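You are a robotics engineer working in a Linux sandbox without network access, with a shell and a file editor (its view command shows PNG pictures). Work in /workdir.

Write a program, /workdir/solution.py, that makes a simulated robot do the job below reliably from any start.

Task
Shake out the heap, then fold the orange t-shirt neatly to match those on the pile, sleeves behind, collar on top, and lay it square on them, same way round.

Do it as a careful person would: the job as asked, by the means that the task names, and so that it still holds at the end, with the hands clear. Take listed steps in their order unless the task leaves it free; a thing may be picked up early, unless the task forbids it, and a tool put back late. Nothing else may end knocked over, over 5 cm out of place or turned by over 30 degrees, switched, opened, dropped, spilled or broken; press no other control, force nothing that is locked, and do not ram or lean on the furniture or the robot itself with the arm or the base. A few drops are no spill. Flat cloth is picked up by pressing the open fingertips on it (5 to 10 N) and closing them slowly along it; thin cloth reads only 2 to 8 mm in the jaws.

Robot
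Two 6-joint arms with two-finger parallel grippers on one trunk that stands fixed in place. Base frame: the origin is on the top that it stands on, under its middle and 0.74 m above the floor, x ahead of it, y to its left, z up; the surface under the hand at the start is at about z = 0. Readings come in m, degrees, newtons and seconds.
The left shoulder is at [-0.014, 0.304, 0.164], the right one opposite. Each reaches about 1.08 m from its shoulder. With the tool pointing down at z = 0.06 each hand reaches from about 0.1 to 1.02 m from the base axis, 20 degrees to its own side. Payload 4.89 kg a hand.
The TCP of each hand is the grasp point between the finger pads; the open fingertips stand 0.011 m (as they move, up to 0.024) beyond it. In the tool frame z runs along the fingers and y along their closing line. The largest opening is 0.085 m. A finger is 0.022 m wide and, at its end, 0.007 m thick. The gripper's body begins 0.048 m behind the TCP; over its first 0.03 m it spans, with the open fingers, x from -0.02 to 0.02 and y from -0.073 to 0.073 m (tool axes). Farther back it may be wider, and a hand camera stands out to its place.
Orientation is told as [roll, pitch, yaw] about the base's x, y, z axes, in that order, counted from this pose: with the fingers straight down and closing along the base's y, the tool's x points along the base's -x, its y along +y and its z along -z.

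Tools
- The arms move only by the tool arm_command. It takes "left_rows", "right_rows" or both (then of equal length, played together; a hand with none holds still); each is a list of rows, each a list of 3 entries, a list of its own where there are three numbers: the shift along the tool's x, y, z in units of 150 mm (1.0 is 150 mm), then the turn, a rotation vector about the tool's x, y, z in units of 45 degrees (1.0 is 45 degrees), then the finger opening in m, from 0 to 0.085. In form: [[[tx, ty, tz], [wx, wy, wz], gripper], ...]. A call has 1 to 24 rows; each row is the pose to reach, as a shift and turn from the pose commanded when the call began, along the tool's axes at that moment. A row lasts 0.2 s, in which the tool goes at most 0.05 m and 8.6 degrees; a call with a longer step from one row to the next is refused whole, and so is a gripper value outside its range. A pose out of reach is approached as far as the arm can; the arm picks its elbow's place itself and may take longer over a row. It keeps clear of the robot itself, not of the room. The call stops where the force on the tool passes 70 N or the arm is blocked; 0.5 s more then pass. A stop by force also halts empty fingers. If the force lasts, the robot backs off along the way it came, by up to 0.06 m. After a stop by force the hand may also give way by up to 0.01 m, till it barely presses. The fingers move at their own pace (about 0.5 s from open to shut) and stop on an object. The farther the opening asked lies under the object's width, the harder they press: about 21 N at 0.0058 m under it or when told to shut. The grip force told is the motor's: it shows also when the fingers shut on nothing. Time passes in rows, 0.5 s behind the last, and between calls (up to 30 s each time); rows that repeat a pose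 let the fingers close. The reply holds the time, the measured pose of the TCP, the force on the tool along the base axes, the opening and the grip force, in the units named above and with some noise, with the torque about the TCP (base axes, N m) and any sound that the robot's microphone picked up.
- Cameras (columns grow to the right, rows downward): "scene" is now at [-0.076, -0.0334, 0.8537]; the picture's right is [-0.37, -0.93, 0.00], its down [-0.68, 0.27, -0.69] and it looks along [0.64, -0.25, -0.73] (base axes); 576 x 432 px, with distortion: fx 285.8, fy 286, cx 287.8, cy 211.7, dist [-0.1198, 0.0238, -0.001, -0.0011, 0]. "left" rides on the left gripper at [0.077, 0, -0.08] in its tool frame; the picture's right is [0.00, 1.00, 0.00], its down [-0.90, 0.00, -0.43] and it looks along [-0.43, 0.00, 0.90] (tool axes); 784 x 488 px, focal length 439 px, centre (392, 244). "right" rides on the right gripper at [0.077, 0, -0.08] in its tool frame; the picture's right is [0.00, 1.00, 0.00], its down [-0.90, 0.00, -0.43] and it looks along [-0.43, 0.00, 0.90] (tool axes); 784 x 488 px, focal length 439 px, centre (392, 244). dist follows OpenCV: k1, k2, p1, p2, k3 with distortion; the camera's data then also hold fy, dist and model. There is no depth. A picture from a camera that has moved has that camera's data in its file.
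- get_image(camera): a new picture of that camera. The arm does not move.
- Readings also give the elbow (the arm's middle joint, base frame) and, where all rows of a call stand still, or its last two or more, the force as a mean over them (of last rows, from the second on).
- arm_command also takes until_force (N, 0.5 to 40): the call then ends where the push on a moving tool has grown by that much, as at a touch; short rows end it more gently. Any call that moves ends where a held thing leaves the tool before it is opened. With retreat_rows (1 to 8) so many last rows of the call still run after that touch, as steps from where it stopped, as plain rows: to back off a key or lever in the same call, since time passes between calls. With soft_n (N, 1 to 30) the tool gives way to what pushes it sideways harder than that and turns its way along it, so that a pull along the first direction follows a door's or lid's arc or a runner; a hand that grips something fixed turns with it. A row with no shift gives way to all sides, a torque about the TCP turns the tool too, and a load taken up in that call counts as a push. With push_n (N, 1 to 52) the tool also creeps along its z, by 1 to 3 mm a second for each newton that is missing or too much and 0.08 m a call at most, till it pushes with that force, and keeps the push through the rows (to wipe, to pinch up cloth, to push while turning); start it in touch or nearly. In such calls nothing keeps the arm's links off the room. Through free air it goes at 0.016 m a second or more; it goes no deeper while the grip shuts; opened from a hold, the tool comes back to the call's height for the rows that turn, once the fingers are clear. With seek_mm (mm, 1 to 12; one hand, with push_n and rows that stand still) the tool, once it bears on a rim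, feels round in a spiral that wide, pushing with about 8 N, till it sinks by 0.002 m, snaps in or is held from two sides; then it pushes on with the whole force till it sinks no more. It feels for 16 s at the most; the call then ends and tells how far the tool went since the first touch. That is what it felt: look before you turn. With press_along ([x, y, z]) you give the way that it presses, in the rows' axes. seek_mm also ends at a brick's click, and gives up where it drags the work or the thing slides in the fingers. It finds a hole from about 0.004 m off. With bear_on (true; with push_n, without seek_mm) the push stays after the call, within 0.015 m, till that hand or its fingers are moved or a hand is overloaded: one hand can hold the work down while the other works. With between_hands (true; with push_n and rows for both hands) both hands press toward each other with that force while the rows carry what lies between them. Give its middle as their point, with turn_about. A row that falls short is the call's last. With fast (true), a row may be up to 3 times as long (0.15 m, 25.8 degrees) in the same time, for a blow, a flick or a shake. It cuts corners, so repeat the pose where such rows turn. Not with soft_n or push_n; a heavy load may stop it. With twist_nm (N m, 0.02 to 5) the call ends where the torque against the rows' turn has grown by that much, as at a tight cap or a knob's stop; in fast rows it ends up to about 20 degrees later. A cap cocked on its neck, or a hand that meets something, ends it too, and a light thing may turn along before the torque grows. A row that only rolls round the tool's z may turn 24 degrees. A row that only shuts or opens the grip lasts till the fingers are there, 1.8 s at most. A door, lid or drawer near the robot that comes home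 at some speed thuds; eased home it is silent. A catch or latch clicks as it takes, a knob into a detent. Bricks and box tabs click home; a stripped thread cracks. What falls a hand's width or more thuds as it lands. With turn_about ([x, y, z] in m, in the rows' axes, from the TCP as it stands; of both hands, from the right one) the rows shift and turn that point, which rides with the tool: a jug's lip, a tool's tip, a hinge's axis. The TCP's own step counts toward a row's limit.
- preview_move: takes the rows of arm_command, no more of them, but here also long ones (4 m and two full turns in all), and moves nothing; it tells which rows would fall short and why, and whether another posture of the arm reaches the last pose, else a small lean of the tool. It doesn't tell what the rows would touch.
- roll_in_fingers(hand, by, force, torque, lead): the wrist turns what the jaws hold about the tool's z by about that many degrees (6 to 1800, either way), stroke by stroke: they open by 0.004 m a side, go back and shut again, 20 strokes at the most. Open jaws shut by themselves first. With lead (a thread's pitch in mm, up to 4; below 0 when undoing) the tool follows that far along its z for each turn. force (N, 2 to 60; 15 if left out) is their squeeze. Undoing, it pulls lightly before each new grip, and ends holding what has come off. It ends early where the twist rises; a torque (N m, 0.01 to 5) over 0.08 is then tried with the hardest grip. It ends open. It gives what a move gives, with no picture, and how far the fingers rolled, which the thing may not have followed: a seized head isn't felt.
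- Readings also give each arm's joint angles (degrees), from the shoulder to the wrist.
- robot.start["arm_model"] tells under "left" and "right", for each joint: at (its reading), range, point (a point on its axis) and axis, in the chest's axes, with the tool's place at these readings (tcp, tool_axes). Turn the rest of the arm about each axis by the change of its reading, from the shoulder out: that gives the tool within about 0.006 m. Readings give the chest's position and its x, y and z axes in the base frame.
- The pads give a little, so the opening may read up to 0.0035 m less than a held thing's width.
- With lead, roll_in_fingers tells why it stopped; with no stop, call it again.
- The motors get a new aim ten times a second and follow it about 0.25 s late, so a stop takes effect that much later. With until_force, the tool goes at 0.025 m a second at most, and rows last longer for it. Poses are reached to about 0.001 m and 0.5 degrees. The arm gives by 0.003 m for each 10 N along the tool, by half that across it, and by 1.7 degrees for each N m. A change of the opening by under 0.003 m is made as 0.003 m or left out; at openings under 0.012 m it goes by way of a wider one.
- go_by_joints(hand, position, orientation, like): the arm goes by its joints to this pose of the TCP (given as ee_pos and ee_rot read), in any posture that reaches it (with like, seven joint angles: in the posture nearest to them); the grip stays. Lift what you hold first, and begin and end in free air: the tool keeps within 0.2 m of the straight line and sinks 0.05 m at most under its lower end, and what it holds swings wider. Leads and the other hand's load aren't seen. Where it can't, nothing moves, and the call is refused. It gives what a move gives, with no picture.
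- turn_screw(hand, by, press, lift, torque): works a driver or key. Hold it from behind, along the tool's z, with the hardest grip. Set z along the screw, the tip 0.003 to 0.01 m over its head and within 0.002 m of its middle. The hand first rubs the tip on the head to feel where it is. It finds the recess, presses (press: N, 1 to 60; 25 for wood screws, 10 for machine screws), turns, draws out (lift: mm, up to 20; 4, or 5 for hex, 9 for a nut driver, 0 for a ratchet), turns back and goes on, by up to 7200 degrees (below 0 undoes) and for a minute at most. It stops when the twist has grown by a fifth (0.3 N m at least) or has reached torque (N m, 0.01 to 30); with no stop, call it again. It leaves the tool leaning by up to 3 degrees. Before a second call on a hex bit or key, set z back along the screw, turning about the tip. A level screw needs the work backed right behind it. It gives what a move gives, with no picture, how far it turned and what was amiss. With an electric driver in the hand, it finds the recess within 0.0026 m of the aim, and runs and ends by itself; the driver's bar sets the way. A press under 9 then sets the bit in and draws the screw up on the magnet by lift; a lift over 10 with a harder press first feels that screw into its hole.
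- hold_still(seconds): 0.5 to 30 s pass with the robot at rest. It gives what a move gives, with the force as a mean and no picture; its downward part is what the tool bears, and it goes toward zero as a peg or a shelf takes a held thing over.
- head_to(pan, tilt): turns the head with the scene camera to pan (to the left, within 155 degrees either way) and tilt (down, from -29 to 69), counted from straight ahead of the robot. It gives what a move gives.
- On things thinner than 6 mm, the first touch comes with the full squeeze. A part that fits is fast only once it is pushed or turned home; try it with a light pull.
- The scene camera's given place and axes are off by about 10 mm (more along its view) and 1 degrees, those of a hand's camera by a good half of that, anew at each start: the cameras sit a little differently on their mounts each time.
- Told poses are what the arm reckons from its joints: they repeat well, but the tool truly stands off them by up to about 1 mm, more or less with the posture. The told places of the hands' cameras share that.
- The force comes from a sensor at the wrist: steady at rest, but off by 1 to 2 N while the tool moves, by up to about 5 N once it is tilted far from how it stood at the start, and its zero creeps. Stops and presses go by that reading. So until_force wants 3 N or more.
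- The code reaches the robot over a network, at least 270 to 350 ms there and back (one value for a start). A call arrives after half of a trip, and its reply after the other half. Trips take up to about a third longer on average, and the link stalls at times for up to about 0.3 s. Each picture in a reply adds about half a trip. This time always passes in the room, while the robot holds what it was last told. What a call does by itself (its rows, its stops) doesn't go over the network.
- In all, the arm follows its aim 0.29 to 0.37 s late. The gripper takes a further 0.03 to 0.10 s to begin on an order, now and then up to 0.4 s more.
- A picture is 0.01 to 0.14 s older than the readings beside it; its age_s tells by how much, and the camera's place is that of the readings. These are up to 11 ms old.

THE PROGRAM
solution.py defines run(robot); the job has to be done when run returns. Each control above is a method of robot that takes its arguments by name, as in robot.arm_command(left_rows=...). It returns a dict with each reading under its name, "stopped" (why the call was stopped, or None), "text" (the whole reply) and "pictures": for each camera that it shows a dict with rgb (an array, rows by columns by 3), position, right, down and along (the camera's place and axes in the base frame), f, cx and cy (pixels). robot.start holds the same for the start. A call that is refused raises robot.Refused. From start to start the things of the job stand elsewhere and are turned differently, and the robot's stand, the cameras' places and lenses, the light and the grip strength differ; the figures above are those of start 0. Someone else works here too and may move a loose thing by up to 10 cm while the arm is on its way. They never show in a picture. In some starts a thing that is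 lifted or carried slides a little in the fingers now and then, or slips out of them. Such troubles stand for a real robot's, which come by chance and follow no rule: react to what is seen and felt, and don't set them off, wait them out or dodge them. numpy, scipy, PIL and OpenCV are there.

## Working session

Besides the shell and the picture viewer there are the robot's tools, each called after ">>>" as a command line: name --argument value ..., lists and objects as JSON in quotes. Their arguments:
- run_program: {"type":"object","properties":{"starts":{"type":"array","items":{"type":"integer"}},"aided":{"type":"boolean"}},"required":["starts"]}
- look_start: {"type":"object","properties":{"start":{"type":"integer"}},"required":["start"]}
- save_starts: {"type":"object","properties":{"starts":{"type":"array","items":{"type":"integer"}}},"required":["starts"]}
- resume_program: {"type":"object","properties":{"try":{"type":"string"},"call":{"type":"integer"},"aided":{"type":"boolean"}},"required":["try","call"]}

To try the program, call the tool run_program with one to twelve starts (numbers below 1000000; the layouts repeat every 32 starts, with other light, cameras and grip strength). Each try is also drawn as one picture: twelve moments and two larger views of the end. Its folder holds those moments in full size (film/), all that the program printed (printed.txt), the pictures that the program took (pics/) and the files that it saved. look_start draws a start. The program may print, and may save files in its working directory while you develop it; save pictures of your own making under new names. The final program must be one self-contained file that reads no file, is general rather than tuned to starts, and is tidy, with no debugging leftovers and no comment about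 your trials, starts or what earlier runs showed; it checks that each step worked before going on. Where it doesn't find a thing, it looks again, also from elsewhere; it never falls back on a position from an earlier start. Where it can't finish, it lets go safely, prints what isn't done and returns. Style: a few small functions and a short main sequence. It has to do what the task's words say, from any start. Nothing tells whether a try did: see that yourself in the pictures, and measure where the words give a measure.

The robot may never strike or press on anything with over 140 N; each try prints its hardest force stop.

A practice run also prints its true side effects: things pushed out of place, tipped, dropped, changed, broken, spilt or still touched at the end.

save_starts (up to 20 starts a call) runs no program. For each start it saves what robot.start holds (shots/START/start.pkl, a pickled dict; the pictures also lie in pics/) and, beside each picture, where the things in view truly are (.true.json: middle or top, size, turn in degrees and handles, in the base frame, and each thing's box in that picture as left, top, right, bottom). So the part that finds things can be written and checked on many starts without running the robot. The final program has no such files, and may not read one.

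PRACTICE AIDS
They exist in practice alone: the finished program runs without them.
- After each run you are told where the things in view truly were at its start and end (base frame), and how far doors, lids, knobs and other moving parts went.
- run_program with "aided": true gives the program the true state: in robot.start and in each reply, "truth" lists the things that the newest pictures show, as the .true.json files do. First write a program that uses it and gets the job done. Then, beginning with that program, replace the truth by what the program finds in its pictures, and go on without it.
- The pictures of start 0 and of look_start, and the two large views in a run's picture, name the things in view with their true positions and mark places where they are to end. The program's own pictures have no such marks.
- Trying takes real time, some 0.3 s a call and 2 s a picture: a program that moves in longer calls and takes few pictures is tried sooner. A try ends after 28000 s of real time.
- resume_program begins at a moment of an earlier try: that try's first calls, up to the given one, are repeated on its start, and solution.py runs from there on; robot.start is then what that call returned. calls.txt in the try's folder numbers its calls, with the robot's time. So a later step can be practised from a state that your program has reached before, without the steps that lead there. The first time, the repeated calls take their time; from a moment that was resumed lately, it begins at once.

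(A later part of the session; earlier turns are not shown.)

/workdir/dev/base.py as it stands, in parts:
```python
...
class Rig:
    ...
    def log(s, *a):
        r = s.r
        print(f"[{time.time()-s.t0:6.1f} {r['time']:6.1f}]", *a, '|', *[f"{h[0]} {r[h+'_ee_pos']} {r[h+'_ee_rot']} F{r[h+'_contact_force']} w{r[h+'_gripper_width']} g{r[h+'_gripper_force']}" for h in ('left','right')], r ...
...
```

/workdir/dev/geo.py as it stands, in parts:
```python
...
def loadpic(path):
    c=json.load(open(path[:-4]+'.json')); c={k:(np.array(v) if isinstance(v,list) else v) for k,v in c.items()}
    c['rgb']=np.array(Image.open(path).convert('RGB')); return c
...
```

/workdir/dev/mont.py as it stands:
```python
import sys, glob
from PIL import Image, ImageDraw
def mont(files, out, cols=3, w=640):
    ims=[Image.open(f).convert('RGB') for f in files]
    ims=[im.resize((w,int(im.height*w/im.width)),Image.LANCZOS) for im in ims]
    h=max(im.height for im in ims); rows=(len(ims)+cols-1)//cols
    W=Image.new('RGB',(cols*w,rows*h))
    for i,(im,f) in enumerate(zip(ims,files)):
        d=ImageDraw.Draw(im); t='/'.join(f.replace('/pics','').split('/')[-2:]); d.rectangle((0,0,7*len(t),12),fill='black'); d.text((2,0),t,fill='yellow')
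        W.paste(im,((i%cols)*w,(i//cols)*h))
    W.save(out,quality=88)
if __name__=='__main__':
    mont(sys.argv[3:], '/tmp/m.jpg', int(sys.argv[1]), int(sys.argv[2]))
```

View /tmp/m.jpg

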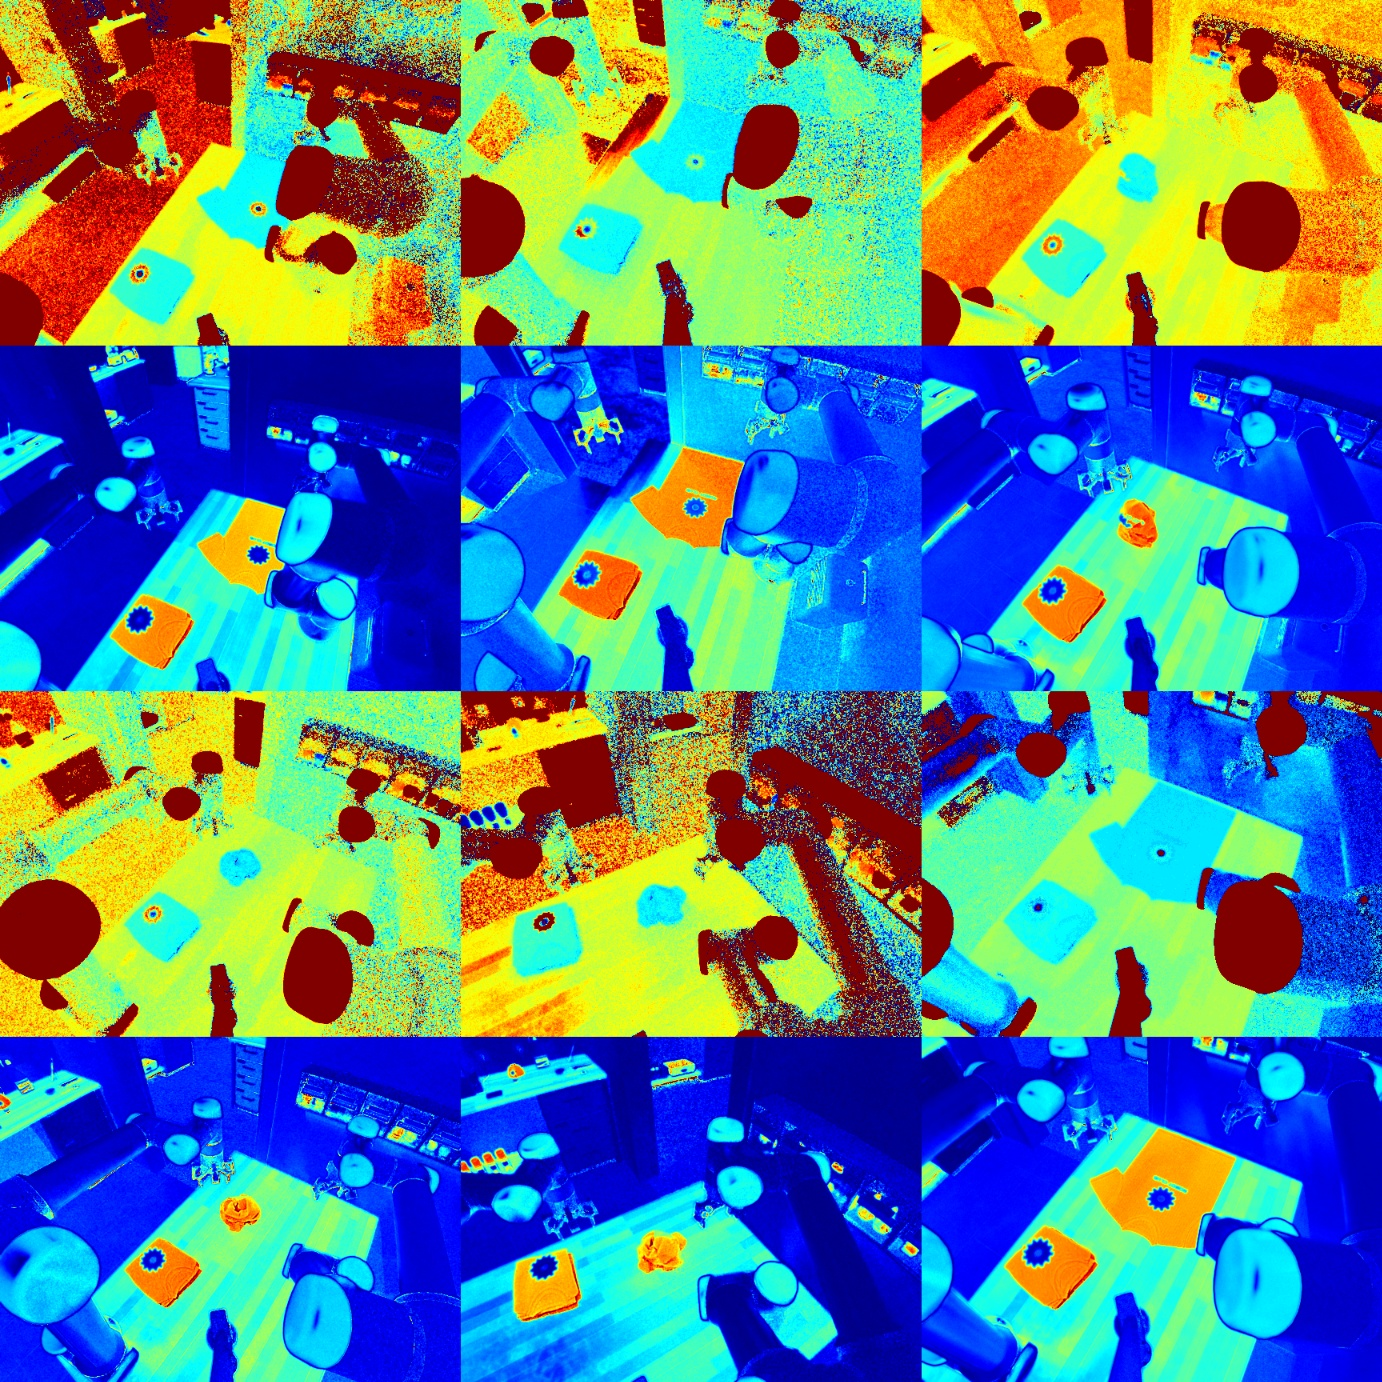

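View /workdir/runs/005_start4/film.png

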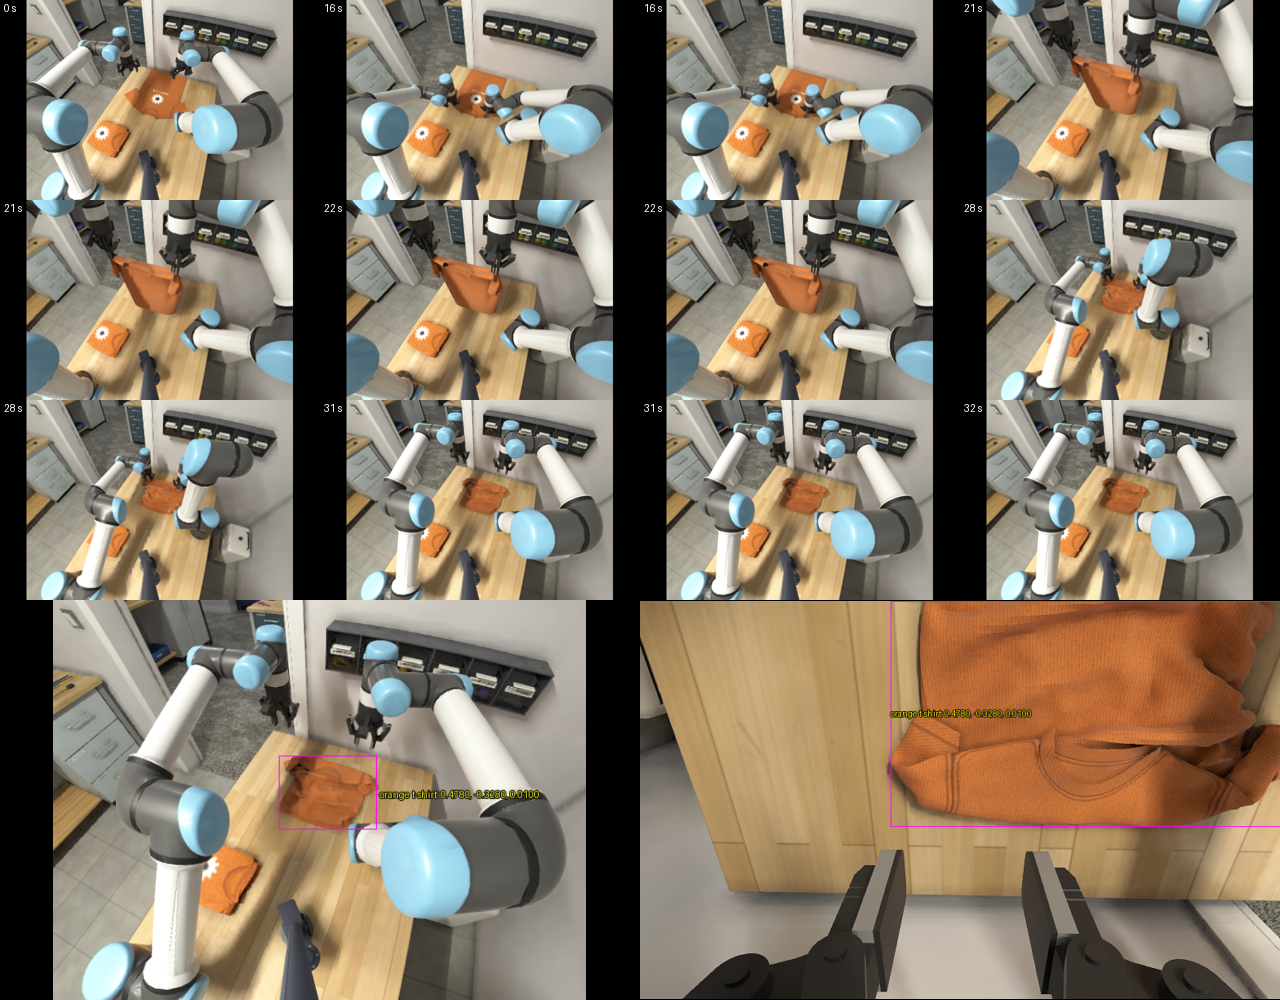

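```bash
cd /workdir; ls runs/005_start{7,8}/pics/*png; python3 dev/mont.py 3 640 runs/005_start4/pics/0{05,06,09,14,15,16}*png $(ls runs/005_start7/pics/*left.png | sed -n 2p) $(ls runs/005_start8/pics/*left.png | sed -n 2p) runs/005_start6/pics/004_right.png runs/005_start{6,12,19}/pics/013_scene.png
```

```text
runs/005_start7/pics/000_left.png
runs/005_start7/pics/000_right.png
runs/005_start7/pics/000_scene.png
runs/005_start7/pics/006_left.png
runs/005_start7/pics/007_right.png
runs/005_start7/pics/010_scene.png
runs/005_start7/pics/015_scene.png
runs/005_start7/pics/016_left.png
runs/005_start7/pics/017_right.png
runs/005_start8/pics/000_left.png
runs/005_start8/pics/000_right.png
runs/005_start8/pics/000_scene.png
runs/005_start8/pics/005_left.png
runs/005_start8/pics/006_right.png
runs/005_start8/pics/009_scene.png
runs/005_start8/pics/014_scene.png
runs/005_start8/pics/015_left.png
runs/005_start8/pics/016_right.png
```

View /tmp/m.jpg

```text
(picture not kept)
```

```bash
cd /workdir; python3 - <<'EOF'
import sys; sys.path.insert(0,'dev')
from geo import *
import glob
tiles=[]
for k in [0,1,2,3,4,5,6,12,13,14,16,17,19,26,22,30]:
  for cam in ['scene','left','right']:
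    p=loadpic(f'shots/{k}/pics/000_{cam}.png'); a=cv2.GaussianBlur(p['rgb'].astype('f4'),(0,0),1.2)+4
    rg=np.log(a[...,0]/a[...,1]); gb=np.log(a[...,1]/a[...,2])
    H,_,_=np.histogram2d(gb.ravel(),rg.ravel(),bins=(150,200),range=((-.2,1.3),(-.1,.9)))
    im=cv2.applyColorMap(np.clip(np.log1p(H)*35,0,255).astype('u1'),cv2.COLORMAP_INFERNO)
    for t in (.2,.4,.6): cv2.line(im,(int((t+.1)*200),0),(int((t+.1)*200),150),(90,90,90))
    for t in (.2,.6): cv2.line(im,(0,int((t+.2)*100)),(200,int((t+.2)*100)),(90,90,90))
    cv2.putText(im,f'{k}{cam}',(100,14),0,.45,(255,255,255)); tiles.append(im)
cv2.imwrite('/tmp/m.jpg',np.vstack([np.hstack(tiles[i:i+6]) for i in range(0,48,6)]))
EOF
```

```text
(no output)
```

View /tmp/m.jpg

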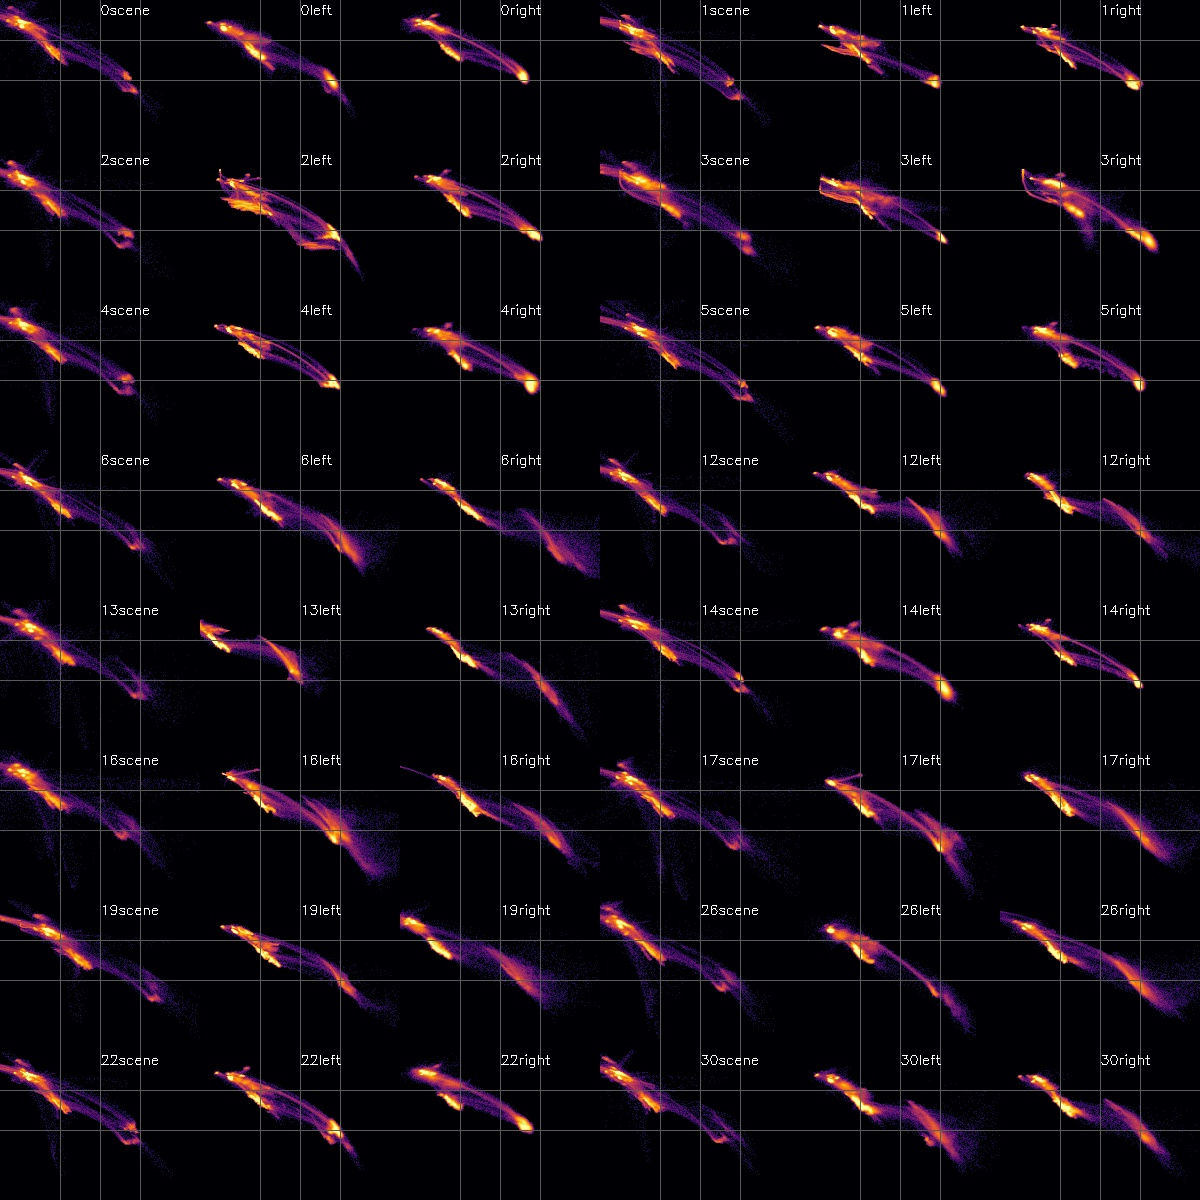

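```bash
cd /workdir; cat > dev/p_see.py <<'EOF'
import numpy as np
import cv2
from scipy import ndimage, optimize
from scipy.spatial.transform import Rotation

CELL = 0.002
CORNER = np.array([-0.3, -1.0])
GRID = np.stack(np.meshgrid(np.arange(650), np.arange(850)), -1) * CELL + CORNER


def unit(angle):
    return np.array([np.cos(angle), np.sin(angle)])


def project(pic, points):
    d = points - pic["position"]
    depth = np.maximum(d @ pic["along"], 1e-3)
    x, y = d @ pic["right"] / depth, d @ pic["down"] / depth
    r2 = x * x + y * y
    k1, k2, p1, p2, k3 = pic.get("dist", [0] * 5)
    gain = 1 + r2 * (k1 + r2 * (k2 + r2 * k3))
    u = pic["cx"] + pic["f"] * (x * gain + 2 * p1 * x * y + p2 * (r2 + 2 * x * x))
    v = pic["cy"] + pic.get("fy", pic["f"]) * (y * gain + 2 * p2 * x * y + p1 * (r2 + 2 * y * y))
    return np.where(r2 < 2.5, u, -9).astype("f4"), np.where(r2 < 2.5, v, -9).astype("f4")


def top_view(pic, image, height=0.0):
    u, v = project(pic, np.dstack([GRID, np.full(GRID.shape[:2], height)]))
    return cv2.remap(image, u, v, cv2.INTER_LINEAR)


def warmth(rgb):
    log = np.log(cv2.GaussianBlur(rgb.astype("f4"), (0, 0), 1.0) + 4)
    return log[..., 0] - log[..., 1], log[..., 0] - log[..., 2]


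def find_table(pic):
    _, yellow = warmth(pic["rgb"])
    yellow = top_view(pic, yellow - np.percentile(yellow, 30))
    wood = ndimage.binary_opening(yellow > 0.25, iterations=8)
    labels, _ = ndimage.label(wood)
    wood = labels == np.bincount(labels[wood]).argmax()
    rim = GRID[wood & ~ndimage.binary_erosion(wood)]

    def straightness(angle):
        along = rim @ np.array([unit(angle), unit(angle - np.pi / 2)]).T
        return (along > np.percentile(along, 97, axis=0) - 0.01).sum()
    angle = max(np.radians(np.arange(-30, 60, 0.5)), key=straightness)
    axes = np.array([unit(angle), unit(angle - np.pi / 2)])
    return axes, np.percentile(rim @ axes.T, 0.5, axis=0), np.percentile(rim @ axes.T, 95, axis=0), wood
EOF
cat > dev/dbg.py <<'EOF'
import numpy as np, cv2, json
from PIL import Image
from geo import loadpic
def show(im): return np.ascontiguousarray(np.swapaxes(im,0,1)[::-1,::-1])
def sheet(ims,cols,scale=1,out='/tmp/m.jpg'):
    h=max(i.shape[0] for i in ims); w=max(i.shape[1] for i in ims)
    ims=[np.pad(i,((0,h-i.shape[0]),(0,w-i.shape[1]),(0,0))) for i in ims]
    ims=ims+[ims[0]*0]*(-len(ims)%cols)
    a=np.vstack([np.hstack(ims[i:i+cols]) for i in range(0,len(ims),cols)])
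    Image.fromarray(cv2.resize(a,None,fx=scale,fy=scale,interpolation=cv2.INTER_AREA)).save(out,quality=88)
def label(im,t,s=1.0): cv2.putText(im,str(t),(5,int(28*s)),0,s,(0,0,0),5); cv2.putText(im,str(t),(5,int(28*s)),0,s,(255,255,0),2); return im
EOF
python3 - <<'EOF'
import sys; sys.path.insert(0,'dev')
from p_see import *; from dbg import *
ims=[]
for k in range(32):
    p=loadpic(f'shots/{k}/pics/000_scene.png'); ax,lo,hi,wood=find_table(p)
    t=json.load(open(f'shots/{k}/pics/000_scene.true.json'))['things']
    B=np.array([.06,-.42]); 
    print(k, round(np.degrees(np.arctan2(ax[0,1],ax[0,0])),1), hi.round(3), 'rightbase v,u',(hi-ax@B).round(2),'pile', (hi-ax@np.array(t[1]['centre'][:2])).round(2) if len(t)>1 else None,'shirt',(hi-ax@np.array(t[0]['centre'][:2])).round(2))
    im=top_view(p,p['rgb']); im[~wood]//=2
    c=np.array([[lo[0],lo[1]],[hi[0],lo[1]],hi,[lo[0],hi[1]]])@ax
    cv2.polylines(im,[((c-CORNER)/CELL).astype('i4')],True,(0,255,0),2); ims.append(label(show(im),k,2))
sheet(ims,6,.38)
EOF
```

```text
0 45.5 [0.42  0.866] rightbase v,u [0.68 0.53] pile [0.14 0.79] shirt [0.38 0.27]
1 41.0 [0.442 0.846] rightbase v,u [0.67 0.49] pile [0.18 0.77] shirt [0.35 0.26]
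2 45.0 [0.471 0.858] rightbase v,u [0.73 0.52] pile [0.16 0.81] shirt [0.38 0.31]
3 41.5 [0.473 0.91 ] rightbase v,u [0.71 0.56] pile None shirt [0.34 0.37]
4 45.0 [0.498 0.834] rightbase v,u [0.75 0.49] pile None shirt [0.37 0.29]
5 46.0 [0.51 0.83] rightbase v,u [0.77 0.49] pile None shirt [0.43 0.28]
6 45.5 [0.462 0.747] rightbase v,u [0.72 0.41] pile [0.15 0.75] shirt [0.22 0.34]
7 44.5 [0.482 0.801] rightbase v,u [0.73 0.46] pile [0.16 0.75] shirt [0.36 0.26]
8 45.5 [0.483 0.814] rightbase v,u [0.74 0.48] pile [0.18 0.77] shirt [0.37 0.27]
9 45.0 [0.436 0.847] rightbase v,u [0.69 0.51] pile [0.18 0.75] shirt [0.37 0.26]
10 45.0 [0.496 0.82 ] rightbase v,u [0.75 0.48] pile [0.17 0.74] shirt [0.4  0.28]
11 45.5 [0.498 0.811] rightbase v,u [0.76 0.47] pile [0.17 0.77] shirt [0.39 0.27]
12 45.0 [0.496 0.833] rightbase v,u [0.75 0.49] pile [0.17 0.81] shirt [0.27 0.38]
13 45.5 [0.48  0.808] rightbase v,u [0.74 0.47] pile [0.16 0.75] shirt [0.26 0.35]
14 45.0 [0.512 0.791] rightbase v,u [0.77 0.45] pile [0.19 0.77] shirt [0.39 0.31]
15 47.0 [0.493 0.798] rightbase v,u [0.76 0.47] pile [0.18 0.73] shirt [0.4  0.25]
16 0.0 [0.704 0.594] rightbase v,u [0.64 0.17] pile [0.19 0.74] shirt [0.28 0.34]
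17 0.5 [0.627 0.649] rightbase v,u [0.57 0.23] pile [0.17 0.77] shirt [0.25 0.33]
18 44.5 [0.491 0.824] rightbase v,u [0.74 0.48] pile None shirt [0.37 0.28]
19 44.5 [0.518 0.761] rightbase v,u [0.77 0.42] pile None shirt [0.29 0.34]
20 43.5 [0.493 0.861] rightbase v,u [0.74 0.52] pile [0.17 0.8 ] shirt [0.23 0.35]
21 44.0 [0.486 0.679] rightbase v,u [0.73 0.34] pile None shirt [0.23 0.32]
22 44.5 [0.467 0.854] rightbase v,u [0.72 0.51] pile [0.15 0.76] shirt [0.34 0.26]
23 45.0 [0.498 0.844] rightbase v,u [0.75 0.5 ] pile [0.18 0.82] shirt [0.4 0.3]
24 46.0 [0.497 0.831] rightbase v,u [0.76 0.5 ] pile None shirt [0.28 0.37]
25 44.5 [0.5   0.753] rightbase v,u [0.75 0.41] pile [0.17 0.76] shirt [0.25 0.34]
26 0.5 [0.592 0.574] rightbase v,u [0.54 0.15] pile [0.18 0.74] shirt [0.25 0.32]
27 44.0 [0.492 0.81 ] rightbase v,u [0.74 0.47] pile [0.19 0.76] shirt [0.24 0.35]
28 45.0 [0.503 0.805] rightbase v,u [0.76 0.47] pile [0.18 0.74] shirt [0.28 0.35]
29 44.5 [0.505 0.835] rightbase v,u [0.76 0.49] pile [0.19 0.76] shirt [0.36 0.3 ]
30 45.0 [0.489 0.745] rightbase v,u [0.74 0.41] pile [0.18 0.76] shirt [0.27 0.34]
31 45.0 [0.471 0.776] rightbase v,u [0.73 0.44] pile [0.16 0.78] shirt [0.25 0.37]
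```

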